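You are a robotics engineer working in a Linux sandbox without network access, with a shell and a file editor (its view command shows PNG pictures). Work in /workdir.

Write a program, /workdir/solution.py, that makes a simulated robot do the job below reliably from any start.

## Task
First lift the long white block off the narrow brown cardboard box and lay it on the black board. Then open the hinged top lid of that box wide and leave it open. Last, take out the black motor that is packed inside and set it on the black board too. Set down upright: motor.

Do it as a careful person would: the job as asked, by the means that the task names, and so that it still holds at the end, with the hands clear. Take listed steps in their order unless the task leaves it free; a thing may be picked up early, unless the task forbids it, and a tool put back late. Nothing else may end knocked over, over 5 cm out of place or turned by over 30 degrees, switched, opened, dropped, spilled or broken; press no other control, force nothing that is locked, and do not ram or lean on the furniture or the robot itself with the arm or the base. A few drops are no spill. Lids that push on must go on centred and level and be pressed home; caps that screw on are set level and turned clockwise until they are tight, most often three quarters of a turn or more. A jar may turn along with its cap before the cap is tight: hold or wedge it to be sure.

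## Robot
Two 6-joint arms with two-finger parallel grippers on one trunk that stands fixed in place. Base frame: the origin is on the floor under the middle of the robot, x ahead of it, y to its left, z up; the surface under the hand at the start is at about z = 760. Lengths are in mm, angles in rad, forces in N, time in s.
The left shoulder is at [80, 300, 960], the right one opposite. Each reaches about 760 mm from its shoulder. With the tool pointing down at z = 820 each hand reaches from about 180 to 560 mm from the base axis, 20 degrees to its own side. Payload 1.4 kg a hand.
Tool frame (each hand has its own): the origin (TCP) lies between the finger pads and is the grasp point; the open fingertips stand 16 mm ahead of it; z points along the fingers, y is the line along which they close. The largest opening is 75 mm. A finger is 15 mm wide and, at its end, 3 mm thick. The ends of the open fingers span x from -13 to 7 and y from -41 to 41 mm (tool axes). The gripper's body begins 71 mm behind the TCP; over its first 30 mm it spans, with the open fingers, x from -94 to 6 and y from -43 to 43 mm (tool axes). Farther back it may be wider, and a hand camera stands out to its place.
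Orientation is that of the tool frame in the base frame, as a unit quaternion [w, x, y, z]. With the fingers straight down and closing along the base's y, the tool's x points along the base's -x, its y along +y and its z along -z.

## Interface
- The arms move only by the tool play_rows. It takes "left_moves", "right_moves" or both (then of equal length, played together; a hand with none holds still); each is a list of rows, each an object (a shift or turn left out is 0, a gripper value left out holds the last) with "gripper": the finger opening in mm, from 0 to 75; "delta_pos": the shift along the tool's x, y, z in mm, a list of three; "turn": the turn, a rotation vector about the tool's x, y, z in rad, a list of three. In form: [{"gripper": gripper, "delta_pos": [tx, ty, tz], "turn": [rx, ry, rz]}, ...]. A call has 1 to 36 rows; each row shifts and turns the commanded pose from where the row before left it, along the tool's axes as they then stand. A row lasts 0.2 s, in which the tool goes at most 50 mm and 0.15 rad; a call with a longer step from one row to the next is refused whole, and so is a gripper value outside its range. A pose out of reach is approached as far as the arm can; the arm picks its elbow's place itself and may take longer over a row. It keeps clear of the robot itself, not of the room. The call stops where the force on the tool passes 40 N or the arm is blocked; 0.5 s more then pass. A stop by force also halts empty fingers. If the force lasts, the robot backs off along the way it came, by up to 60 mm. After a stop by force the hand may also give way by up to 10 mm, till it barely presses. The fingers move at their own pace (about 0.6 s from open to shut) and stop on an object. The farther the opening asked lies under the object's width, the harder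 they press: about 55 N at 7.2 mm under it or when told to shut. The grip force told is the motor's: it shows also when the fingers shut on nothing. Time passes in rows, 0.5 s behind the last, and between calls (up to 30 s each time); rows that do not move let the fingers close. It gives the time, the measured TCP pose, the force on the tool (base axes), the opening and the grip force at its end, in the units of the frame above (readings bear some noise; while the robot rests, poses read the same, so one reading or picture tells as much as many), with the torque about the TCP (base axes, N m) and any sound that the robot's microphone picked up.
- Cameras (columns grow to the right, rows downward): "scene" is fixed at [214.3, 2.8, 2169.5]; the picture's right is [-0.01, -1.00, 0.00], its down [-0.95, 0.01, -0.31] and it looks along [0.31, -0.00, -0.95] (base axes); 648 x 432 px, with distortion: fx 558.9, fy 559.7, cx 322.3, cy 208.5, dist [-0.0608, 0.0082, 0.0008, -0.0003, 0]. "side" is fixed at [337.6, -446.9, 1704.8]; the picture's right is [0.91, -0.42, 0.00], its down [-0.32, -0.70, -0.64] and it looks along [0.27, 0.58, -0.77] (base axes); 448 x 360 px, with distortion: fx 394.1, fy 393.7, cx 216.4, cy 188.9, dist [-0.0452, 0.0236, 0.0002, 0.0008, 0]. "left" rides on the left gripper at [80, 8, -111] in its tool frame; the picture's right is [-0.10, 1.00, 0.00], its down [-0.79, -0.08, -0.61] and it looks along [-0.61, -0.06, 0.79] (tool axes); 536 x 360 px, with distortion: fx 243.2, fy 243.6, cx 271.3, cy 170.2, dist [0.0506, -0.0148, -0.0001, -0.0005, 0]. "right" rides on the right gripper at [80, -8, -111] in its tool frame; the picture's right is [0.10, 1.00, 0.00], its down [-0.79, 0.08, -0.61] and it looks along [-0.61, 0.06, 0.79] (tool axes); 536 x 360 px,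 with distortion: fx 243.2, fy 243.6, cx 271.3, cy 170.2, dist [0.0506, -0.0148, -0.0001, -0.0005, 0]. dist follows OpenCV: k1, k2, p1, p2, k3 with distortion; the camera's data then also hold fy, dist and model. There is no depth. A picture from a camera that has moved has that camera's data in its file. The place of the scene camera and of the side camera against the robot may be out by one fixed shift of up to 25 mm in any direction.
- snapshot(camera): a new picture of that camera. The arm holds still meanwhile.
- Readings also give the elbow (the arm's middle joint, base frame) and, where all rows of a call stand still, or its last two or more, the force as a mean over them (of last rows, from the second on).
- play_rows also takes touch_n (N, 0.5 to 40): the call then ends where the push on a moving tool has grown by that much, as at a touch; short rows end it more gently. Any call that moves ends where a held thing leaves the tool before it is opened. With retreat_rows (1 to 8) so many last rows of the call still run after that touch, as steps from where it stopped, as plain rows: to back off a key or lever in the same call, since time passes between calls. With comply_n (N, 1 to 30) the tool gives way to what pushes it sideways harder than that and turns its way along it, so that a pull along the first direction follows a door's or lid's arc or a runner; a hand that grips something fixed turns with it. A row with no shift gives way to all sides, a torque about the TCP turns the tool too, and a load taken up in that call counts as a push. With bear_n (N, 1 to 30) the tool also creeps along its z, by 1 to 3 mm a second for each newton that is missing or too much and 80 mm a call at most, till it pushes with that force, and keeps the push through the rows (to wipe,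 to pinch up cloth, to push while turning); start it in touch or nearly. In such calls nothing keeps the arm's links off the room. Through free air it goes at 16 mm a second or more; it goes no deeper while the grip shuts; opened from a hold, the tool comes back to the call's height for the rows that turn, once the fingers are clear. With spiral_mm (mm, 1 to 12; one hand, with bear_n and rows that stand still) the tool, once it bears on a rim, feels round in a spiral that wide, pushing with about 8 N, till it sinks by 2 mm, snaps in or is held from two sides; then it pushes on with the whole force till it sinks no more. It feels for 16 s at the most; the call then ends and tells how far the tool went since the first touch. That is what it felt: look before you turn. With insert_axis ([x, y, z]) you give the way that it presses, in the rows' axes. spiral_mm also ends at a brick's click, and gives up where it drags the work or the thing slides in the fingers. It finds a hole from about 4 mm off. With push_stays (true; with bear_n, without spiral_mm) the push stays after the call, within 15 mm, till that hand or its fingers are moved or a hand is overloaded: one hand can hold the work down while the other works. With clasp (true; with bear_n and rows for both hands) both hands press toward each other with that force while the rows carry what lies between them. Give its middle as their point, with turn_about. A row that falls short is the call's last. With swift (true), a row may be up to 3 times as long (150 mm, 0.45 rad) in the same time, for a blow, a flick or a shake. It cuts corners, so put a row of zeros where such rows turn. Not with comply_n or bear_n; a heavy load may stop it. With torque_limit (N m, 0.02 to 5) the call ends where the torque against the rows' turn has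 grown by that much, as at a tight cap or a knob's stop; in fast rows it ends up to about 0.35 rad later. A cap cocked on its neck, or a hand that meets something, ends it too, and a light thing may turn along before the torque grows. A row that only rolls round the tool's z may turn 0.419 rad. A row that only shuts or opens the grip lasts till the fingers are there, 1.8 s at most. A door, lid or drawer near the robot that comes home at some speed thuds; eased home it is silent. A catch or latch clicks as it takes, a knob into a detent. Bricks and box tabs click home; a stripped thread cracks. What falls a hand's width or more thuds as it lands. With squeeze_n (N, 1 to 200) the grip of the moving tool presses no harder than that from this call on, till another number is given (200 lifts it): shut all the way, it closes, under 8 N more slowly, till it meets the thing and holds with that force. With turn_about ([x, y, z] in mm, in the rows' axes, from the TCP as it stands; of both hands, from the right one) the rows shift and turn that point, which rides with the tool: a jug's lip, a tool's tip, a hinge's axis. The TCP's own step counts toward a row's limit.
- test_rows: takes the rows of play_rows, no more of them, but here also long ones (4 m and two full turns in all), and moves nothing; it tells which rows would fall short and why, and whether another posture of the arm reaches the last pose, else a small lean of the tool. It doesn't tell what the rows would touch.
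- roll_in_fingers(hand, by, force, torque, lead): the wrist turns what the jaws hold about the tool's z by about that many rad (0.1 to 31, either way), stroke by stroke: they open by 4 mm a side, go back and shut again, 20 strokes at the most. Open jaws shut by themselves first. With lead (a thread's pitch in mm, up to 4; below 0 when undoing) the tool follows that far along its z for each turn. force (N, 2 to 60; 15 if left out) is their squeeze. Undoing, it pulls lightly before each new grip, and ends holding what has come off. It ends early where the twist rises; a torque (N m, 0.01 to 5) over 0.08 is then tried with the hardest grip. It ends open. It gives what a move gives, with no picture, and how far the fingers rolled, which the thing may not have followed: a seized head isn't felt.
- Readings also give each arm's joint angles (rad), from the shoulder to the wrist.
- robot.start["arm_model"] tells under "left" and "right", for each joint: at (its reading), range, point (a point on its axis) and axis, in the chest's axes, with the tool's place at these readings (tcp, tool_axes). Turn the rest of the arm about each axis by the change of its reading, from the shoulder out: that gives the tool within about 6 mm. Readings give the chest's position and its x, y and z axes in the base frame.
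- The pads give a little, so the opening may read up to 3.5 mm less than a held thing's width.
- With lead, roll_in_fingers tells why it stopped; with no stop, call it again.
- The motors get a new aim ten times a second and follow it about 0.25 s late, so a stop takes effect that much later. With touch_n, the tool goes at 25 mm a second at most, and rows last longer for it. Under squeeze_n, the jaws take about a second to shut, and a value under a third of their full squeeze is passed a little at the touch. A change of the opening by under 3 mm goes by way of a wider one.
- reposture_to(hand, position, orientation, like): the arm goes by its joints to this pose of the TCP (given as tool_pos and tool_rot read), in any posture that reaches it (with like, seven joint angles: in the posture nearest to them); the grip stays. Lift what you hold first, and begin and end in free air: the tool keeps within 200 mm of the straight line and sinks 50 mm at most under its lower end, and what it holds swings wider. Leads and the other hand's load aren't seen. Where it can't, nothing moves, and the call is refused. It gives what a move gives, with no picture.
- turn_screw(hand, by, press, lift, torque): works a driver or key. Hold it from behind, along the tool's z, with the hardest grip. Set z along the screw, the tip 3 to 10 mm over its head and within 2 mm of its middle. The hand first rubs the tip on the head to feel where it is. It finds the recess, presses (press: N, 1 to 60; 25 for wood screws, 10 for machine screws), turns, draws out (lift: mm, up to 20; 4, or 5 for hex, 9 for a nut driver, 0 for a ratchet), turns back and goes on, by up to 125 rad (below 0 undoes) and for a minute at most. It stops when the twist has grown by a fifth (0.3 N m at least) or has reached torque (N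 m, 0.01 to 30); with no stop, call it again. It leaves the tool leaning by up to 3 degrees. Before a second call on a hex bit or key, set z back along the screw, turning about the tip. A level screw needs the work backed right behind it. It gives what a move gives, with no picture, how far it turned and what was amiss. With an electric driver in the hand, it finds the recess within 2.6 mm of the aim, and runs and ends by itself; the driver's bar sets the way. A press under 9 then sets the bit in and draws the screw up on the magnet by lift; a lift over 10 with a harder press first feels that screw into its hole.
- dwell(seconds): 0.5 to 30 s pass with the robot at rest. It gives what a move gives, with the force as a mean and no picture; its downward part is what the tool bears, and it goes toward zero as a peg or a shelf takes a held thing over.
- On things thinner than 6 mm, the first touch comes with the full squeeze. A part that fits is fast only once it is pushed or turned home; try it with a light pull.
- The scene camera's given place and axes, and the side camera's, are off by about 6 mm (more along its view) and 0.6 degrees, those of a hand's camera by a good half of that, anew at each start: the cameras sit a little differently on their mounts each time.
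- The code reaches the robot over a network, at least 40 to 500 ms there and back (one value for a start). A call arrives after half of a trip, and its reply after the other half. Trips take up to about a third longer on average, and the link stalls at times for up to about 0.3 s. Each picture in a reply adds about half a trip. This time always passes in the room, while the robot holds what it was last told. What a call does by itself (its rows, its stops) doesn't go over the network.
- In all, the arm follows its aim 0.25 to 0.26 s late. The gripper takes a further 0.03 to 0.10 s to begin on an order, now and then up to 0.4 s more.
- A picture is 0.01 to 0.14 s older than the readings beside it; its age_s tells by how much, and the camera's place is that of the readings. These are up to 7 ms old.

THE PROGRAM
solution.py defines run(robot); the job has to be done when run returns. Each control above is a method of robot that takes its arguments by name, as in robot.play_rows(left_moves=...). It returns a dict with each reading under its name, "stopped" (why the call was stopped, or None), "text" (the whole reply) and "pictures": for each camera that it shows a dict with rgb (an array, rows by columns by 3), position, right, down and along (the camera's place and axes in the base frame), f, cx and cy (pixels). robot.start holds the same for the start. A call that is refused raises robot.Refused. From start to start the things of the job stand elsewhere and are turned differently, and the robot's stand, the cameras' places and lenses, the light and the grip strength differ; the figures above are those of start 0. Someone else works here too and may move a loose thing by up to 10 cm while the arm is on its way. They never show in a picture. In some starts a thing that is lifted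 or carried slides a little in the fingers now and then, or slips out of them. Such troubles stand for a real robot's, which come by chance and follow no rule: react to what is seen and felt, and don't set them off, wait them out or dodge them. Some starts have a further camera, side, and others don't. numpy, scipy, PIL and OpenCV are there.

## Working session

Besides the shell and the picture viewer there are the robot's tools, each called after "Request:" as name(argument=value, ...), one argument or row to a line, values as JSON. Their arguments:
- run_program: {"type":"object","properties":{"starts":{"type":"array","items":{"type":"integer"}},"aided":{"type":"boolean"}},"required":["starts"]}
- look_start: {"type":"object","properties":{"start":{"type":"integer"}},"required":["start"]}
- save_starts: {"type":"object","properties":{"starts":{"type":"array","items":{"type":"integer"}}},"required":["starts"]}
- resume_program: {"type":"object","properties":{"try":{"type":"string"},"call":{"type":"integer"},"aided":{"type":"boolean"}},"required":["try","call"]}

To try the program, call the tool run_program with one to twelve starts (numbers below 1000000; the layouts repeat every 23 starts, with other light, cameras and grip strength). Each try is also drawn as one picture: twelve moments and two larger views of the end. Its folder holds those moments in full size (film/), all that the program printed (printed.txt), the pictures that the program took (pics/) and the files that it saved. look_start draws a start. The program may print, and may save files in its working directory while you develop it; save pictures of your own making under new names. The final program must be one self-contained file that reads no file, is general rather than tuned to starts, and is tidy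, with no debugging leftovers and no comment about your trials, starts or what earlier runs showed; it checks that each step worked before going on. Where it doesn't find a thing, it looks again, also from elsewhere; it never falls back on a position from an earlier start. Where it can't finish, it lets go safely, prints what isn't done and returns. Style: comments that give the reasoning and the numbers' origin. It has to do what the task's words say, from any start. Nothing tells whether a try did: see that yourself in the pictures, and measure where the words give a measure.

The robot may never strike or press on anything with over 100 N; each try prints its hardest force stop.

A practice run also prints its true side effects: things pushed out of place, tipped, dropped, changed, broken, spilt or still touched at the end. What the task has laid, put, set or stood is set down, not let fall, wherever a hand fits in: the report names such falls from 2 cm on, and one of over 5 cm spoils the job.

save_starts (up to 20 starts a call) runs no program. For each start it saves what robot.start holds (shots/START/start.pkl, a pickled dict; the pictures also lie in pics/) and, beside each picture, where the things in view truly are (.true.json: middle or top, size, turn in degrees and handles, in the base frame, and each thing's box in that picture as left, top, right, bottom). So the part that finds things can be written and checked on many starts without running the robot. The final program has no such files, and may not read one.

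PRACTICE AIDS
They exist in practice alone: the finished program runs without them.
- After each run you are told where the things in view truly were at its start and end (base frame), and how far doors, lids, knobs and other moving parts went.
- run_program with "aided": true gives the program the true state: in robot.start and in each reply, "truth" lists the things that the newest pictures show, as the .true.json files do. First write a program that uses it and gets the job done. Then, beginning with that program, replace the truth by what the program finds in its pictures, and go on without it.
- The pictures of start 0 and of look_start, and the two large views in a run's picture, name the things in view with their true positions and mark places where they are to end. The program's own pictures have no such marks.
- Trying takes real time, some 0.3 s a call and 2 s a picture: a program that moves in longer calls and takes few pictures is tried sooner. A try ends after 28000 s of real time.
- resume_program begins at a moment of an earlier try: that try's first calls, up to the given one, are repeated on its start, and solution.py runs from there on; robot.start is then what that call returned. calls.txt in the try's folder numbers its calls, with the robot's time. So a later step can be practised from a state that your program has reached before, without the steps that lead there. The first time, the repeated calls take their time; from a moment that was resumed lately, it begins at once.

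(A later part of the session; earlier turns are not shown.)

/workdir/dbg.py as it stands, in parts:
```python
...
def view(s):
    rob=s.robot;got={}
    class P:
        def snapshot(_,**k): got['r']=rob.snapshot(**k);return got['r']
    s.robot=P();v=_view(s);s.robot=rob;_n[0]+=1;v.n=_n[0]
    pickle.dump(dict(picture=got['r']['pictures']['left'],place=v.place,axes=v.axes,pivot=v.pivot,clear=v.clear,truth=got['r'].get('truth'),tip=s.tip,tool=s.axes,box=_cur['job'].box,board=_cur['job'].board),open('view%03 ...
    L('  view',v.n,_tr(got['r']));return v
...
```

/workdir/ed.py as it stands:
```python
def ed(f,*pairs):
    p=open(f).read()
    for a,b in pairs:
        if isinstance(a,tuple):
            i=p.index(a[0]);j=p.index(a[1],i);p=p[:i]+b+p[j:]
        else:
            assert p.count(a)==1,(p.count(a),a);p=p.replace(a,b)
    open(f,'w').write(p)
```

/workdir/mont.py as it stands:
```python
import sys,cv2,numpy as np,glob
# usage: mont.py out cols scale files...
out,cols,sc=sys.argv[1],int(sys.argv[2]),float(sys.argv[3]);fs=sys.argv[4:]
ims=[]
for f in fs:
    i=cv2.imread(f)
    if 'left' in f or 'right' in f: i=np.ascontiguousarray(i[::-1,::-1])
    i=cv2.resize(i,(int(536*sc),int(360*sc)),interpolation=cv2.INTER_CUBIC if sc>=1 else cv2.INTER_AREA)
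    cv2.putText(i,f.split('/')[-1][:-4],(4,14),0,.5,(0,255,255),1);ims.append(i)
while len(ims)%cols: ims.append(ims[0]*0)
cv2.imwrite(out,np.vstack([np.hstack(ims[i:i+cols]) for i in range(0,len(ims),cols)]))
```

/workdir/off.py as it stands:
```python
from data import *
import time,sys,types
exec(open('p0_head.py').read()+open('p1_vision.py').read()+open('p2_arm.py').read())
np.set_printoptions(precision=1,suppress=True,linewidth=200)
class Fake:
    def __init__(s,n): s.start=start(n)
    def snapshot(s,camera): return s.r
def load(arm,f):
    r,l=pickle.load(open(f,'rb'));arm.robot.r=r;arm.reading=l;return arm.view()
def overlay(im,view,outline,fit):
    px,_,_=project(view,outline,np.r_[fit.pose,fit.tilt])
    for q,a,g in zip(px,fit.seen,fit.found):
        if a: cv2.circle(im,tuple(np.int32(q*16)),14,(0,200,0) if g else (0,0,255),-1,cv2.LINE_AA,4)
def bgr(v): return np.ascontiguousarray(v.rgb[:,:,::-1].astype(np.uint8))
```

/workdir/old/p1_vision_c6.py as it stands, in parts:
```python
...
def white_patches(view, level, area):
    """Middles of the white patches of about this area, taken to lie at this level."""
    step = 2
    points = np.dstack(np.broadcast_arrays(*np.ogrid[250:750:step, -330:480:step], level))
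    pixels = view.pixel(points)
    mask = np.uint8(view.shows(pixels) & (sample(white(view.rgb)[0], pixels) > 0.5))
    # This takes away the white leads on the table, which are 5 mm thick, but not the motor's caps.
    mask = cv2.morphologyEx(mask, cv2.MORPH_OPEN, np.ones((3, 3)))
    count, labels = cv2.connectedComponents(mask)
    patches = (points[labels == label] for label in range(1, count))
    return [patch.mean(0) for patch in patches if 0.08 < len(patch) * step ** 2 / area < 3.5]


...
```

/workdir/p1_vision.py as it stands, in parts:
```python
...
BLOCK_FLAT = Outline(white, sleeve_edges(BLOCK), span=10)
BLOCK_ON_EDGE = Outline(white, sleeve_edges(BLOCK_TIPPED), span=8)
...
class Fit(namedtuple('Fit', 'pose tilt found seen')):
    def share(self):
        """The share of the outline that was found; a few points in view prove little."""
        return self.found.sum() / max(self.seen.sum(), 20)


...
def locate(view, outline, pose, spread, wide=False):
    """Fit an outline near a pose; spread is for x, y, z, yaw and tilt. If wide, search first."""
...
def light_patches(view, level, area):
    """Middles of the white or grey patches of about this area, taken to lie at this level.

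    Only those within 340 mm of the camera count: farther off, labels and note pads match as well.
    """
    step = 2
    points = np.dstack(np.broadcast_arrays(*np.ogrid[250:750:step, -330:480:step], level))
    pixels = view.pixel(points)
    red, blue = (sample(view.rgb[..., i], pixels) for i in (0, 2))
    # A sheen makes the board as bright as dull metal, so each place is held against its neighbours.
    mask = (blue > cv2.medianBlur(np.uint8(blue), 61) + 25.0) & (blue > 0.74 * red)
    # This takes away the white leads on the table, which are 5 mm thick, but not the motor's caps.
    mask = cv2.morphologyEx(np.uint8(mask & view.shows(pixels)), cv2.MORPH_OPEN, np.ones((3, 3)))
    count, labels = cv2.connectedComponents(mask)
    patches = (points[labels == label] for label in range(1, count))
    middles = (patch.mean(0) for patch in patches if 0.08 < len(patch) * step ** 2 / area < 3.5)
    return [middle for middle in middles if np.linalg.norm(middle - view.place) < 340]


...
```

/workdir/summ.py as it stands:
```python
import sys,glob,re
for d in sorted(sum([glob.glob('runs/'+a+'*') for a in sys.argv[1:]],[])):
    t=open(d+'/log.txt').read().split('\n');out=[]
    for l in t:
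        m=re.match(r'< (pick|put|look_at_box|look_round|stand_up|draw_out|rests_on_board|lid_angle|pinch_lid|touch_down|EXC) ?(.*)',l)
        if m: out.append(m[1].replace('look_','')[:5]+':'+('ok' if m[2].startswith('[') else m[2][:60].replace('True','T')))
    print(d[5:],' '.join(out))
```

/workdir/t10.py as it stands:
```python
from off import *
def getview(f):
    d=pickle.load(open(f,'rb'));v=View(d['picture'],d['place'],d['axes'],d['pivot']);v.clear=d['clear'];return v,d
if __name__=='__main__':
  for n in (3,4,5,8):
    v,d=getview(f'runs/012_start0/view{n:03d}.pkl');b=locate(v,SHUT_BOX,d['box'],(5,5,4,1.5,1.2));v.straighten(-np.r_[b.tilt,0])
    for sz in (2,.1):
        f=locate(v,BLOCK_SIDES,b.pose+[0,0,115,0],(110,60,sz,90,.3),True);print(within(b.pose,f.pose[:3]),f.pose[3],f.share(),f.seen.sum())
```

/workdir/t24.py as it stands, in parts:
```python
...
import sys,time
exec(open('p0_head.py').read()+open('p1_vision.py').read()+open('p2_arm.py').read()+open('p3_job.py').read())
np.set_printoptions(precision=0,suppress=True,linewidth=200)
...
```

Request:
run_program(
  starts=[0,1,6,8,20],
)

```text
start 0: the program crashed; ended at 79 s after 60 calls; force stops 0; side effects: none; picture: runs/029_start0/film.png
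truly, at the start (base frame, mm): white block middle [592.0, 156.0, 883.0]; black board middle [515.0, -78.0, 768.0], turned -170.0 degrees; cardboard box lid middle [588.0, 160.0, 874.0], turned to -0.0 degrees (shut 0.0, open 150.0); yellow sticky flag middle [524.0, -318.0, 760.0], turned 138.0 degrees; flat usb plug middle [466.0, 456.0, 764.0], turned -5.0 degrees; small screwdriver middle [563.0, -394.0, 767.0], turned -53.0 degrees; usb lead middle [616.0, 304.0, 764.0]; cardboard box middle [591.0, 160.0, 816.0], turned 90.0 degrees; data plug middle [562.0, 456.0, 764.0], turned 30.0 degrees; eraser middle [450.0, -520.0, 766.0], turned -110.0 degrees; sticky note pad middle [610.0, -439.0, 769.0], turned -70.0 degrees; yellow sticky flag middle [513.0, -42.0, 779.0], turned 101.0 degrees; yellow pencil middle [664.0, -426.0, 764.0], turned -92.0 degrees; yellow sticky flag middle [518.0, 24.0, 777.0], turned 8.0 degrees; data lead middle [717.0, 243.0, 766.0]; jog button middle [630.0, 570.0, 803.0], slid to -0.0 (shut 0.0, open 3.0)
truly, at the end (base frame, mm): white block middle [579.0, 106.0, 777.0]; black board middle [515.0, -78.0, 768.0], turned -170.0 degrees; cardboard box lid middle [588.0, 160.0, 874.0], turned to -0.0 degrees (shut 0.0, open 150.0); eraser middle [450.0, -520.0, 766.0], turned -110.0 degrees; cardboard box middle [591.0, 160.0, 816.0], turned 90.0 degrees; marker pen middle [460.0, -650.0, 769.0], turned -78.0 degrees; flat usb plug middle [466.0, 456.0, 764.0], turned -5.0 degrees; usb lead middle [616.0, 304.0, 764.0]; data plug middle [562.0, 456.0, 764.0], turned 30.0 degrees; yellow sticky flag middle [524.0, -318.0, 760.0], turned 138.0 degrees; small screwdriver middle [563.0, -394.0, 767.0], turned -53.0 degrees; sticky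 note pad middle [610.0, -439.0, 769.0], turned -70.0 degrees; yellow sticky flag middle [518.0, 24.0, 777.0], turned 8.0 degrees; data lead middle [717.0, 243.0, 766.0]; driver bit middle [629.0, -398.0, 763.0], turned -88.0 degrees; jog button middle [630.0, 570.0, 803.0], slid to -0.0 (shut 0.0, open 3.0)
truly, parts that move: cardboard box lid turns from 0 (shut) to 150 (open) degrees: -0 at the start, -0 to -0 on the way, -0 at the end; jog button slides from 0 (shut) to 3 (open) mm: -0 at the start, -0 to -0 on the way, -0 at the end; red stop knob slides from 0 (shut) to 7 (open) mm: 0 at the start, 0 to 0 on the way, 0 at the end; self test button slides from 0 (shut) to 2 (open) mm: -0 at the start, -0 to -0 on the way, -0 at the end; control box power switch turns from -9 (shut) to 9 (open) degrees: 9 at the start, 9 to 9 on the way, 9 at the end; home button slides from 0 (shut) to 2 (open) mm: -0 at the start, -0 to -0 on the way, -0 at the end
gap 31.5 mode 0
Traceback (most recent call last):
  File "solution.py", line 1375, in run
    found=job.look_round('block');th,pose=found
                                  ^^^^^^^
TypeError: cannot unpack non-iterable NoneType object

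start 1: the program ran to its end; ended at 316 s after 194 calls; force stops 0; side effects: none; picture: runs/029_start1/film.png
truly, at the start (base frame, mm): white block middle [613.0, 160.0, 883.0]; black board middle [492.0, -98.0, 768.0], turned -96.0 degrees; cardboard box lid middle [588.0, 160.0, 874.0], turned to -0.0 degrees (shut 0.0, open 150.0); yellow sticky flag middle [524.0, -318.0, 760.0], turned 138.0 degrees; flat usb plug middle [466.0, 456.0, 764.0], turned -5.0 degrees; small screwdriver middle [563.0, -394.0, 767.0], turned -53.0 degrees; yellow sticky flag middle [459.0, -87.0, 779.0], turned 174.0 degrees; usb lead middle [616.0, 304.0, 764.0]; cardboard box middle [591.0, 160.0, 816.0], turned 90.0 degrees; eraser middle [450.0, -520.0, 766.0], turned -110.0 degrees; yellow sticky flag middle [395.0, -66.0, 777.0], turned 81.0 degrees; driver bit middle [629.0, -398.0, 763.0], turned -88.0 degrees; sticky note pad middle [610.0, -439.0, 769.0], turned -70.0 degrees; yellow pencil middle [664.0, -426.0, 764.0], turned -92.0 degrees; data lead middle [717.0, 243.0, 766.0]; jog button middle [630.0, 570.0, 803.0], slid to -0.0 (shut 0.0, open 3.0)
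truly, at the end (base frame, mm): white block middle [485.0, 124.0, 768.0]; black board middle [492.0, -98.0, 768.0], turned -96.0 degrees; cardboard box lid middle [588.0, 167.0, 874.0], turned to -0.0 degrees (shut 0.0, open 150.0); eraser middle [450.0, -520.0, 766.0], turned -110.0 degrees; flat usb plug middle [466.0, 456.0, 764.0], turned -5.0 degrees; marker pen middle [460.0, -650.0, 769.0], turned -78.0 degrees; cardboard box middle [592.0, 167.0, 816.0], turned 88.0 degrees; usb lead middle [616.0, 304.0, 764.0]; data plug middle [562.0, 456.0, 764.0], turned 30.0 degrees; yellow sticky flag middle [524.0, -318.0, 760.0], turned 138.0 degrees; small screwdriver middle [563.0, -394.0, 767.0], turned -53.0 degrees; sticky note pad middle [610.0, -439.0, 769.0], turned -70.0 degrees; driver bit middle [629.0, -398.0, 763.0], turned -88.0 degrees; yellow jar lid middle [711.0, -494.0, 844.0], turned -90.0 degrees; yellow pencil middle [664.0, -426.0, 764.0], turned -92.0 degrees; sponge middle [470.0, -820.0, 776.0]
truly, parts that move: cardboard box lid turns from 0 (shut) to 150 (open) degrees: -0 at the start, -0 to -0 on the way, -0 at the end; jog button slides from 0 (shut) to 3 (open) mm: -0 at the start, -0 to -0 on the way, -0 at the end; red stop knob slides from 0 (shut) to 7 (open) mm: 0 at the start, 0 to 0 on the way, 0 at the end; self test button slides from 0 (shut) to 2 (open) mm: -0 at the start, -0 to -0 on the way, -0 at the end; home button slides from 0 (shut) to 2 (open) mm: -0 at the start, -0 to -0 on the way, -0 at the end; clear button slides from 0 (shut) to 2 (open) mm: -0 at the start, -0 to -0 on the way, -0 at the end; control box power switch turns from -9 (shut) to 9 (open) degrees: 9 at the start, 9 to 9 on the way, 9 at the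 end
gap 40.5 mode 1
the block was not found

start 6: the program ran to its end; ended at 136 s after 119 calls; force stops 0; side effects: none; picture: runs/029_start6/film.png
truly, at the start (base frame, mm): white block middle [603.0, 141.0, 883.0]; black board middle [506.0, -157.0, 769.0], turned 7.0 degrees; cardboard box lid middle [588.0, 160.0, 874.0], turned to -0.0 degrees (shut 0.0, open 150.0); yellow sticky flag middle [498.0, -258.0, 777.0], turned -175.0 degrees; yellow sticky flag middle [524.0, -318.0, 760.0], turned 138.0 degrees; yellow sticky flag middle [506.0, -192.0, 779.0], turned -82.0 degrees; flat usb plug middle [466.0, 456.0, 764.0], turned -5.0 degrees; small screwdriver middle [563.0, -394.0, 767.0], turned -53.0 degrees; usb lead middle [616.0, 304.0, 764.0]; cardboard box middle [591.0, 160.0, 816.0], turned 90.0 degrees; eraser middle [450.0, -520.0, 766.0], turned -110.0 degrees; data plug middle [562.0, 456.0, 764.0], turned 30.0 degrees; driver bit middle [629.0, -398.0, 763.0], turned -88.0 degrees; sticky note pad middle [610.0, -439.0, 769.0], turned -70.0 degrees; yellow pencil middle [664.0, -426.0, 764.0], turned -92.0 degrees; data lead middle [717.0, 243.0, 766.0]
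truly, at the end (base frame, mm): white block middle [594.0, -65.0, 785.0]; black board middle [506.0, -157.0, 769.0], turned 7.0 degrees; cardboard box lid middle [587.0, 179.0, 874.0], turned to -0.0 degrees (shut 0.0, open 150.0); eraser middle [450.0, -520.0, 766.0], turned -110.0 degrees; flat usb plug middle [466.0, 456.0, 764.0], turned -5.0 degrees; marker pen middle [460.0, -650.0, 769.0], turned -78.0 degrees; cardboard box middle [590.0, 178.0, 816.0], turned 81.0 degrees; data plug middle [562.0, 456.0, 764.0], turned 30.0 degrees; usb lead middle [616.0, 304.0, 764.0]; yellow sticky flag middle [524.0, -318.0, 760.0], turned 138.0 degrees; sticky note pad middle [610.0, -439.0, 769.0], turned -70.0 degrees; small screwdriver middle [563.0, -394.0, 767.0], turned -53.0 degrees; yellow sticky flag middle [498.0, -258.0, 777.0], turned -175.0 degrees; driver bit middle [629.0, -398.0, 763.0], turned -88.0 degrees; sponge middle [470.0, -820.0, 776.0]; yellow jar lid middle [711.0, -494.0, 844.0], turned -90.0 degrees
truly, parts that move: cardboard box lid turns from 0 (shut) to 150 (open) degrees: -0 at the start, -0 to -0 on the way, -0 at the end; jog button slides from 0 (shut) to 3 (open) mm: -0 at the start, -0 to -0 on the way, -0 at the end; red stop knob slides from 0 (shut) to 7 (open) mm: 0 at the start, 0 to 0 on the way, 0 at the end; self test button slides from 0 (shut) to 2 (open) mm: -0 at the start, -0 to -0 on the way, -0 at the end; control box power switch turns from -9 (shut) to 9 (open) degrees: 9 at the start, 9 to 9 on the way, 9 at the end; home button slides from 0 (shut) to 2 (open) mm: -0 at the start, -0 to -0 on the way, -0 at the end; clear button slides from 0 (shut) to 2 (open) mm: -0 at the start, -0 to -0 on the way, -0 at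 the end
gap 112.5 mode 0

start 8: the program ran to its end; ended at 187 s after 139 calls; force stops 0; side effects: none; picture: runs/029_start8/film.png
truly, at the start (base frame, mm): white block middle [634.0, 151.0, 883.0]; black board middle [532.0, -131.0, 769.0], turned 81.0 degrees; cardboard box lid middle [588.0, 160.0, 874.0], turned to -0.0 degrees (shut 0.0, open 150.0); yellow sticky flag middle [524.0, -318.0, 760.0], turned 138.0 degrees; flat usb plug middle [466.0, 456.0, 764.0], turned -5.0 degrees; small screwdriver middle [563.0, -394.0, 767.0], turned -53.0 degrees; usb lead middle [616.0, 304.0, 764.0]; cardboard box middle [591.0, 160.0, 816.0], turned 90.0 degrees; eraser middle [450.0, -520.0, 766.0], turned -110.0 degrees; data plug middle [562.0, 456.0, 764.0], turned 30.0 degrees; yellow sticky flag middle [564.0, -143.0, 779.0], turned -9.0 degrees; driver bit middle [629.0, -398.0, 763.0], turned -88.0 degrees; sticky note pad middle [610.0, -439.0, 769.0], turned -70.0 degrees; yellow sticky flag middle [627.0, -167.0, 777.0], turned -102.0 degrees; yellow pencil middle [664.0, -426.0, 764.0], turned -92.0 degrees; data lead middle [717.0, 243.0, 766.0]
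truly, at the end (base frame, mm): white block middle [478.0, -83.0, 785.0]; black board middle [532.0, -131.0, 769.0], turned 81.0 degrees; cardboard box lid middle [585.0, 173.0, 874.0], turned to -0.0 degrees (shut 0.0, open 150.0); eraser middle [450.0, -520.0, 766.0], turned -110.0 degrees; flat usb plug middle [466.0, 456.0, 764.0], turned -5.0 degrees; marker pen middle [460.0, -650.0, 769.0], turned -78.0 degrees; cardboard box middle [589.0, 173.0, 816.0], turned 83.0 degrees; data plug middle [562.0, 456.0, 764.0], turned 30.0 degrees; usb lead middle [616.0, 304.0, 764.0]; yellow sticky flag middle [524.0, -318.0, 760.0], turned 138.0 degrees; sticky note pad middle [610.0, -439.0, 769.0], turned -70.0 degrees; small screwdriver middle [563.0, -394.0, 767.0], turned -53.0 degrees; driver bit middle [629.0, -398.0, 763.0], turned -88.0 degrees; sponge middle [470.0, -820.0, 776.0]; yellow jar lid middle [711.0, -494.0, 844.0], turned -90.0 degrees; yellow pencil middle [664.0, -426.0, 764.0], turned -92.0 degrees
truly, parts that move: cardboard box lid turns from 0 (shut) to 150 (open) degrees: -0 at the start, -0 to -0 on the way, -0 at the end; jog button slides from 0 (shut) to 3 (open) mm: -0 at the start, -0 to -0 on the way, -0 at the end; red stop knob slides from 0 (shut) to 7 (open) mm: 0 at the start, 0 to 0 on the way, 0 at the end; control box power switch turns from -9 (shut) to 9 (open) degrees: 9 at the start, 9 to 9 on the way, 9 at the end; self test button slides from 0 (shut) to 2 (open) mm: -0 at the start, -0 to -0 on the way, -0 at the end; home button slides from 0 (shut) to 2 (open) mm: -0 at the start, -0 to -0 on the way, -0 at the end; clear button slides from 0 (shut) to 2 (open) mm: -0 at the start, -0 to -0 on the way, -0 at the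 end
gap 71.5 mode 1

start 20: the program ran to its end; ended at 244 s after 169 calls; force stops 0; side effects: none; picture: runs/029_start20/film.png
truly, at the start (base frame, mm): white block middle [613.0, 160.0, 883.0]; black board middle [547.0, -113.0, 768.0], turned 179.0 degrees; cardboard box lid middle [588.0, 160.0, 874.0], turned to -0.0 degrees (shut 0.0, open 150.0); yellow sticky flag middle [524.0, -318.0, 760.0], turned 138.0 degrees; flat usb plug middle [466.0, 456.0, 764.0], turned -5.0 degrees; small screwdriver middle [563.0, -394.0, 767.0], turned -53.0 degrees; usb lead middle [616.0, 304.0, 764.0]; cardboard box middle [591.0, 160.0, 816.0], turned 90.0 degrees; eraser middle [450.0, -520.0, 766.0], turned -110.0 degrees; data plug middle [562.0, 456.0, 764.0], turned 30.0 degrees; driver bit middle [629.0, -398.0, 763.0], turned -88.0 degrees; sticky note pad middle [610.0, -439.0, 769.0], turned -70.0 degrees; yellow sticky flag middle [554.0, -78.0, 779.0], turned 90.0 degrees; yellow pencil middle [664.0, -426.0, 764.0], turned -92.0 degrees; data lead middle [717.0, 243.0, 766.0]; yellow sticky flag middle [569.0, -14.0, 777.0], turned -3.0 degrees
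truly, at the end (base frame, mm): white block middle [477.0, 89.0, 768.0]; black board middle [547.0, -113.0, 768.0], turned 179.0 degrees; cardboard box lid middle [587.0, 163.0, 874.0], turned to -0.0 degrees (shut 0.0, open 150.0); eraser middle [450.0, -520.0, 766.0], turned -110.0 degrees; flat usb plug middle [466.0, 456.0, 764.0], turned -5.0 degrees; marker pen middle [460.0, -650.0, 769.0], turned -78.0 degrees; cardboard box middle [590.0, 163.0, 816.0], turned 88.0 degrees; data plug middle [562.0, 456.0, 764.0], turned 30.0 degrees; usb lead middle [616.0, 304.0, 764.0]; yellow sticky flag middle [524.0, -318.0, 760.0], turned 138.0 degrees; small screwdriver middle [563.0, -394.0, 767.0], turned -53.0 degrees; sticky note pad middle [610.0, -439.0, 769.0], turned -70.0 degrees; driver bit middle [629.0, -398.0, 763.0], turned -88.0 degrees; yellow jar lid middle [711.0, -494.0, 844.0], turned -90.0 degrees; yellow pencil middle [664.0, -426.0, 764.0], turned -92.0 degrees; sponge middle [470.0, -820.0, 776.0]
truly, parts that move: cardboard box lid turns from 0 (shut) to 150 (open) degrees: -0 at the start, -0 to -0 on the way, -0 at the end; jog button slides from 0 (shut) to 3 (open) mm: -0 at the start, -0 to -0 on the way, -0 at the end; red stop knob slides from 0 (shut) to 7 (open) mm: 0 at the start, 0 to 0 on the way, 0 at the end; self test button slides from 0 (shut) to 2 (open) mm: -0 at the start, -0 to -0 on the way, -0 at the end; control box power switch turns from -9 (shut) to 9 (open) degrees: 9 at the start, 9 to 9 on the way, 9 at the end; home button slides from 0 (shut) to 2 (open) mm: -0 at the start, -0 to -0 on the way, -0 at the end; clear button slides from 0 (shut) to 2 (open) mm: -0 at the start, -0 to -0 on the way, -0 at the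 end
gap 80.5 mode 1
the block could not be set on the board
```

```bash
cd /workdir && python3 summ.py 029; for s in 20 1; do echo == $s; awk '/^> transfer TEST/{f=1} f' runs/029_start$s/log.txt | grep "^< look_round\|^< plan\|^< pick\|^> draw\|^< put\|EXC" | cut -c1-100; done; ls runs/029_start0/ov* | tail -8;  awk '/^> look_round/{f=1} f' runs/029_start0/log.txt | grep "view\|BLOCK" | head -30
```

```text
029_start0 at_bo:ok pick:T round:None
029_start1 at_bo:ok pick:T round:ok at_bo:None round:ok rests:False draw_:T at_bo:None round:ok pick:False at_bo:None round:ok pick:False at_bo:None round:ok pick:False at_bo:None round:ok pick:False at_bo:None round:ok pick:False at_bo:None round:ok pick:False at_bo:None round:None EXC:transfer Unfinished('the block was not found')
029_start20 at_bo:ok pick:T round:ok at_bo:None round:ok rests:False draw_:T at_bo:None round:ok pick:False at_bo:None round:ok pick:False at_bo:None round:ok pick:False at_bo:None round:ok pick:False at_bo:None round:ok pick:False at_bo:None round:ok pick:False at_bo:None round:ok pick:False at_bo:None round:ok pick:False at_bo:None round:ok pick:False EXC:transfer Unfinished('the block could not be set on the board
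029_start6 at_bo:ok pick:T round:ok at_bo:None round:ok pick:T touch:T put:T round:ok rests:T
029_start8 at_bo:ok pick:T round:ok at_bo:None round:ok rests:False draw_:T at_bo:None round:ok pick:T touch:T put:T round:ok rests:T
== 20
< look_round [580.   57.6 761.5   9.7] (118, 24, 16) 44
< plan_grip None
> draw_out block
< plan_grip [-18.9   1.   10. ] head -5 lean 32 roll 0 0.0
< look_round [473.7  83.  766.1  -0.2] (118, 24, 16) 44
< plan_grip [-3.9  1.  -3. ] head -15 lean 44 roll 0 45.55215193804365
< pick False
< look_round [474.4  83.3 765.2   0. ] (118, 24, 16) 44
< plan_grip [-3.9  1.  -3. ] head -15 lean 44 roll 0 45.55215193804365
< pick False
< look_round [474.8  82.3 765.4  -0.1] (118, 24, 16) 44
< plan_grip [-3.9  1.  -3. ] head -15 lean 44 roll 0 45.55215193804365
< pick False
< look_round [473.8  82.9 765.3  -0.1] (118, 24, 16) 44
< plan_grip [-3.9  1.  -3. ] head -15 lean 44 roll 0 45.55215193804365
< pick False
< look_round [475.   82.1 765.4  -0.2] (118, 24, 16) 44
< plan_grip [-3.9  1.  -3. ] head -15 lean 44 roll 0 45.55215193804365
< pick False
< look_round [473.1  82.3 765.7   0.1] (118, 24, 16) 44
< plan_grip [-3.9  1.  -3. ] head -15 lean 44 roll 0 45.55215193804365
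< pick False
< look_round [473.6  82.7 765.1  -0.1] (118, 24, 16) 44
< plan_grip [-3.9  1.  -3. ] head -15 lean 44 roll 0 45.55215193804365
< pick False
< look_round [474.1  82.8 765.7  -0.1] (118, 24, 16) 44
< plan_grip [-3.9  1.  -3. ] head -15 lean 44 roll 0 45.55215193804365
< pick False
< look_round [474.5  85.  765.6   0.1] (118, 24, 16) 44
< plan_grip [-3.9  1.  -3. ] head -15 lean 44 roll 0 45.55215193804365
< pick False
< EXC transfer Unfinished('the block could not be set on the board')
== 1
< look_round [573.4 108.2 765.6  -2.2] (118, 24, 16) 44
< plan_grip None
> draw_out block
< plan_grip [-18.9  -1.   10. ] head 13 lean 29 roll 20 0.0
< look_round [488.4 119.2 762.9  -7.1] (118, 24, 16) 44
< plan_grip [-18.5   2.   -3. ] head -37 lean 44 roll 0 50.80682368868706
< pick False
< look_round [485.3 116.2 760.5  -6.7] (118, 24, 16) 44
< plan_grip [-3.9  1.  -3. ] head -22 lean 44 roll -6 45.55215193804365
< pick False
< look_round [485.1 116.1 761.2  -6.6] (118, 24, 16) 44
< plan_grip [-18.5   2.   -3. ] head -37 lean 44 roll 0 50.80682368868706
< pick False
< look_round [484.9 116.1 761.9  -6.8] (118, 24, 16) 44
< plan_grip [-3.9  1.  -3. ] head -22 lean 44 roll -6 45.55215193804365
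< pick False
< look_round [481.5 116.3 761.7  -7.5] (118, 24, 16) 44
< plan_grip [-18.5   2.   -3. ] head -38 lean 44 roll 0 50.80682368868706
< pick False
< look_round [485.5 116.8 761.5  -6.5] (118, 24, 16) 44
< plan_grip [-18.5   2.   -3. ] head -37 lean 44 roll 0 50.80682368868706
< pick False
< look_round None
< EXC transfer Unfinished('the block was not found')
runs/029_start0/ov009_left.jpg
runs/029_start0/ov010_left.jpg
runs/029_start0/ov011_left.jpg
runs/029_start0/ov012_left.jpg
runs/029_start0/ov013_left.jpg
runs/029_start0/ov014_left.jpg
runs/029_start0/ov015_left.jpg
runs/029_start0/ov016_left.jpg
  view 9 
     fit ['BLOCK_FLAT'] W [527.8  20.8 781.5 -79.3] [ 0. -0.] 0.19 43
     fit ['BLOCK_ON_EDGE'] W [522.6  20.7 781.4 -78. ] [ 0. -0.] 0.26 42
     fit ['BLOCK_FLAT'] W [507.6 -71.6 781.5 -80.2] [-0. -0.] 0.33 43
     fit ['BLOCK_ON_EDGE'] W [514.5 -66.4 780.9 -70.7] [ 0. -0.] 0.31 42
     fit ['BLOCK_FLAT'] W [580.4 100.3 764.9   3.6] [ 0. -0.] 0.56 39
     fit ['BLOCK_ON_EDGE'] W [577.9  91.1 763.3   3.6] [0.1 0. ] 0.56 41
  view 10 
  view 11 
  view 12 
     fit ['BLOCK_FLAT'] W [521.2 269.2 764.4 -22.4] [-0.  0.] 0.35 31
     fit ['BLOCK_ON_EDGE'] W [532.9 283.1 764.3 -23.2] [ 0. -0.] 0.41 34
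  view 13 
  view 14 
  view 15 
  view 16 
```

```bash
cd /workdir && awk '/^> transfer TEST/{f=1} f' runs/029_start20/log.txt | grep -v "W \[.* 0\.[0-6][0-9] " | cut -c1-170 | sed -n '22,85p'; python3 mont.py v/a.png 3 1 runs/029_start0/ov009_left.jpg runs/029_start0/ov011_left.jpg runs/029_start0/ov013_left.jpg $(ls runs/029_start20/ov* | sed -n '20,22p')
```

```text
   t88 mv 3 tip [557.   51.7 934.9] aim [561.2  55.5 933. ] lean 32 bend 34 F [-12   6  -4] op 0.2  
   t89 mv 1 tip [560.3  55.2 909.1] aim [561.2  55.5 911. ] lean 31 bend 39 F [ 3 -2  2] op 0.2  
  view 14 
     fit ['BLOCK_FLAT']  [585.   60.9 759.9  10.2] [-0. -0.] 1.00 22
   t92 mv 11 tip [570.7  58.5 785.4] aim [566.3  58.6 783.9] lean 33 bend 57 F [-1  1  1] op 0.2  
  view 15 
     fit ['BLOCK_FLAT']  [594.6  52.2 751.3  10.1] [-0. -0.] 0.91 34
   t94 mv 2 tip [580.3  51.7 779.6] aim [575.9  49.9 775.3] lean 33 bend 53 F [-11   5   3] op 0.2  
  view 16 
     fit ['BLOCK_FLAT']  [583.9  46.9 756.5   3.7] [ 0. -0.] 0.74 34
   t95 mv 2 tip [575.3  47.3 779.7] aim [565.   46.7 780.5] lean 33 bend 55 F [ 7 -3  0] op 0.2  
  view 17 
     fit ['BLOCK_FLAT']  [575.4  44.7 760.7   0.8] [ 0. -0.] 0.76 34
   t96 mv 2 tip [552.6  46.6 779.9] aim [556.5  45.5 784.7] lean 31 bend 58 F [ 8 -4  0] op 0.2  
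  view 18 
     fit ['BLOCK_FLAT']  [563.4  45.8 763.7  -0.5] [0. 0.] 0.97 31
   t97 mv 1 tip [538.5  48.8 780.9] aim [544.6  47.  787.7] lean 31 bend 64 F [ 7 -5 -1] op 0.2  
  view 19 
     fit ['BLOCK_FLAT']  [563.4  47.8 763.5  -0.1] [0. 0.] 0.79 29
   t98 mv 1 tip [539.   48.4 782.7] aim [544.6  48.8 787.5] lean 31 bend 64 F [ 3 -2 -2] op 0.2  
  view 20 
     fit ['BLOCK_FLAT']  [563.4  48.3 764.3  -0.1] [ 0. -0.] 0.79 29
   t99 mv 1 tip [541.8  49.1 786.2] aim [544.6  49.4 788.3] lean 32 bend 64 F [ 4 -2 -1] op 0.2  
   t100 mv 1 tip [543.2  48.5 787. ] aim [544.6  49.4 783.3] lean 32 bend 64 F [-2  2  1] op 0.2  
   t100 mv 1 tip [544.9  48.  787.7] aim [543.2  48.5 784. ] lean 32 bend 64 F [0 0 0] op 0.2  
   t101 mv 1 tip [545.3  47.6 787.7] aim [544.9  48.  784.7] lean 32 bend 64 F [-2  1  1] op 0.2  
   t102 mv 1 tip [546.4  47.1 787.7] aim [545.3  47.6 784.7] lean 33 bend 64 F [-4  1  1] op 0.2  
   t103 mv 1 tip [547.4  46.6 785.3] aim [546.4  47.1 784.7] lean 33 bend 64 F [-2  1  2] op 0.2  
   t103 mv 1 tip [546.8  46.6 787. ] aim [547.4  46.6 795.7] lean 33 bend 64 F [ 2 -1 -2] op 0.2  
   t105 mv 4 tip [549.   62.4 781.2] aim [546.8  66.6 780. ] lean 33 bend 67 F [ 3 -3  1] op 0.2  
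   t107 mv 6 tip [524.8  77.6 781.5] aim [521.8  78.6 780. ] lean 32 bend 77 F [ 6 -4  0] op 0.2  
   t108 mv 5 tip [497.8  84.1 780.6] aim [496.8  78.6 780. ] lean 32 bend 85 F [ 5 -2  0] op 0.2  
   t110 mv 5 tip [472.3  81.  780.3] aim [471.8  80.5 780. ] lean 32 bend 91 F [ 3 -2  0] op 0.2  
< draw_out True
> look_at_box block
   t112 mv 6 tip [468.   84.4 924.9] aim [472.3  81.  933. ] lean 30 bend 73 F [-3  2 -4] op 0.2  
   t113 mv 3 tip [ 472.5  152.7 1008.9] aim [476.1 157.3 998. ] lean 17 bend 36 F [-11   4  -6] op 75.0  
  view 21 
     fit ['SHUT_BOX']  [590.  159.  762.2  -1.9] [0.1 0.1] 1.00 97
< look_at_box None
> look_round block
   t116 mv 4 tip [455.4  45.4 938.1] aim [454.2  41.7 937.2] lean 14 bend 34 F [-10   6  -3] op 75.0  
  view 22 
     fit ['BOARD_TOP']  [ 542.7 -119.   763.2   -0.7] [-0.1 -0.2] 1.00 50
     fit ['BLOCK_FLAT'] W [473.7  83.  766.1  -0.2] [ 0. -0.] 1.00 28
< look_round [473.7  83.  766.1  -0.2] (118, 24, 16) 44
> plan_grip block
< plan_grip [-3.9  1.  -3. ] head -15 lean 44 roll 0 45.55215193804365
> pick block 45.55215193804365
   t125 mv 5 tip [468.4  78.7 925.8] aim [469.9  84.1 933. ] lean 43 bend 92 F [ 5 -4  1] op 46.0  
   t126 mv 1 tip [471.1  85.1 911.3] aim [469.9  84.1 910.2] lean 44 bend 97 F [ 5 -3  1] op 46.0  
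  view 23 
     fit ['BLOCK_FLAT']  [476.8  83.9 766.9   0.4] [ 0. -0.] 0.30 6
< pick False
   t127 grip 1 tip [471.3  85.6 911.3] aim None lean 44 bend 97 F [ 3 -2  0] op 46.0  
> look_at_box block
   t128 mv 1 tip [469.   87.2 925.7] aim [471.3  85.6 933. ] lean 44 bend 95 F [-1  2 -3] op 46.0  
   t129 mv 5 tip [ 475.   162.8 1008.5] aim [475.1 162.8 997.2] lean 17 bend 36 F [-11   4  -6] op 75.1  
  view 24 
     fit ['SHUT_BOX']  [590.6 160.5 761.8  -1.6] [ 0.  -0.2] 1.00 96
< look_at_box None
> look_round block
   t133 mv 4 tip [470.6  45.4 938.6] aim [467.4  42.9 936.8] lean 14 bend 26 F [-8  5 -3] op 75.1  
  view 25 
```

View /workdir/v/a.png

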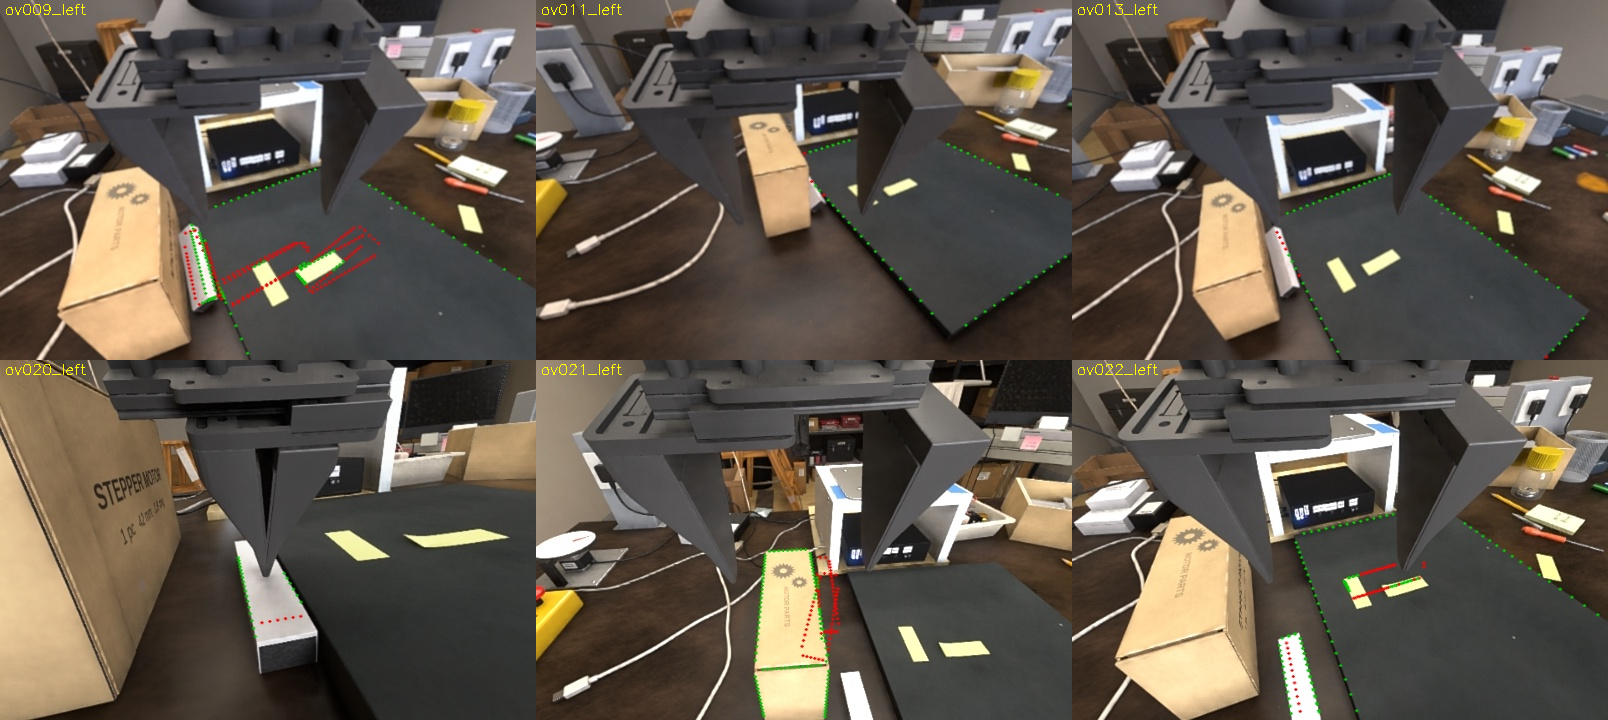

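```bash
cd /workdir && for s in 6 8; do echo == $s; grep "SHUT_BOX\|transfer TEST" runs/029_start$s/log.txt | cut -c1-100; done; cat > /tmp/e.py <<'E'
from ed import ed
ed('p1_vision.py',
('''    """Middles of the white or grey patches of about this area, taken to lie at this level.

    Only those within 340 mm of the camera count: farther off, labels and note pads match as well.
    """
''','''    """Middles of the white or grey patches of about this area, taken to lie at this level."""
'''),
("""    middles = (patch.mean(0) for patch in patches if 0.08 < len(patch) * step ** 2 / area < 3.5)
    return [middle for middle in middles if np.linalg.norm(middle - view.place) < 340]
""","""    return [patch.mean(0) for patch in patches if 0.08 < len(patch) * step ** 2 / area < 3.5]
"""))
E
python3 /tmp/e.py; cat > t26.py <<'E'
from t10 import *
for n in (9,10,11,13,14,15):
    v,d=getview('runs/029_start0/view%03d.pkl'%n)
    for p in light_patches(v,793,118*24):
        if np.hypot(p[0]-580,p[1]-100)<60:
            print(n,p,[(lambda f:(f.pose,round(f.share(),2)))(locate(v,o,np.r_[p[:2],z,0],(40,40,3,90,.3),True)) for o in (BLOCK_FLAT,BLOCK_ON_EDGE) for z in (761,770)])
v,d=getview('runs/029_start0/view009.pkl');cv2.imwrite('v/a.png',cv2.resize(bgr(v)[200:330,150:260],None,fx=5,fy=5,interpolation=cv2.INTER_CUBIC))
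print(v.rgb[270,180:220:2].astype(int).tolist())
E
python3 t26.py
```

```text
== 6
     fit ['SHUT_BOX'] W [598.3 158.  760.   -0.6] [-0. -0.] 0.67 108
     fit ['SHUT_BOX'] W [597.6 146.9 760.    0.2] [-0. -0.] 0.87 108
     fit ['SHUT_BOX'] W [591.  158.6 760.9  -0.5] [-0.3  0.4] 0.96 108
     fit ['SHUT_BOX']  [591.3 161.9 761.1   0.4] [ 0. -0.] 0.95 108
> transfer TEST
     fit ['SHUT_BOX']  [588.7 162.8 764.2   2.9] [0.6 0.2] 0.33 106
     fit ['SHUT_BOX'] W [590.6 178.6 761.4  -8.2] [ 0.4 -0.1] 0.99 108
     fit ['SHUT_BOX']  [591.2 179.4 761.1  -8.4] [ 0. -0.] 0.93 108
== 8
     fit ['SHUT_BOX'] W [600.7 149.3 760.    0.1] [0. 0.] 0.86 108
     fit ['SHUT_BOX'] W [589.7 160.7 760.8  -0.2] [-1.2  1.3] 0.92 100
     fit ['SHUT_BOX']  [590.  162.2 761.9   0.1] [ 0.  -0.3] 0.93 108
> transfer TEST
     fit ['SHUT_BOX']  [589.8 159.9 761.3  -0. ] [-0.1  0.1] 1.00 106
     fit ['SHUT_BOX']  [586.8 172.3 762.8  -6.3] [0.  0.3] 1.00 95
9 [574.2 101.3 793. ] [(array([580.1, 105.3, 764.6,   4.3]), np.float64(0.49)), (array([573.6, 103.8, 775.1,   4.3]), np.float64(0.51)), (array([579.8,  91.3, 759.8,   3.7]), np.float64(0.56)), (array([571.4,  90. , 770.5,   3.6]), np.float64(0.52))]
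10 [556.8  91.6 793. ] [(array([581.2, 108.4, 756.5,   5.1]), np.float64(0.91)), (array([571.6, 102.5, 766. ,   5.2]), np.float64(0.91)), (array([559.3,  98.5, 765.5,   4.5]), np.float64(0.9)), (array([551.1,  94.8, 772.5,   4.8]), np.float64(0.88))]
11 [531.7  98.8 793. ] [(array([581.3,  80.4, 761.1, -16.4]), np.float64(0.47)), (array([570.3,  82.5, 770. , -19. ]), np.float64(0.49)), (array([570.8,  87.6, 761.2, -16. ]), np.float64(0.55)), (array([561.9,  90.3, 770.2, -15.9]), np.float64(0.55))]
13 [567.2  98.9 793. ] [(array([579.7, 103.3, 763.3,   4.8]), np.float64(0.42)), (array([573.7, 103.5, 773.1,   4.2]), np.float64(0.52)), (array([578.3,  93.6, 760. ,   0.4]), np.float64(0.68)), (array([572.6,  94.7, 769.2,   1.4]), np.float64(0.57))]
14 [549.8  92.2 793. ] [(array([565.3, 101. , 762.3,   4.3]), np.float64(0.93)), (array([558.6,  98.7, 769.2,   4.4]), np.float64(0.93)), (array([553.1,  99.7, 763.5,   2.9]), np.float64(0.52)), (array([543.4,  95.1, 772.6,   2.2]), np.float64(0.76))]
15 [535.1  97.3 793. ] [(array([580.8,  81.5, 761. , -14.3]), np.float64(0.58)), (array([572.1,  84.1, 769.9, -14.3]), np.float64(0.56)), (array([570.1,  88.2, 761.1, -14.7]), np.float64(0.62)), (array([561.6,  90.7, 770. , -14.5]), np.float64(0.62))]
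[[31, 27, 25], [31, 27, 26], [30, 26, 25], [26, 22, 21], [18, 17, 15], [28, 25, 24], [30, 26, 25], [31, 27, 26], [30, 26, 26], [31, 27, 27], [33, 29, 30], [33, 29, 30], [34, 30, 31], [35, 33, 34], [38, 35, 38], [37, 35, 39], [91, 93, 98], [232, 238, 247], [247, 255, 255], [231, 241, 255]]
```

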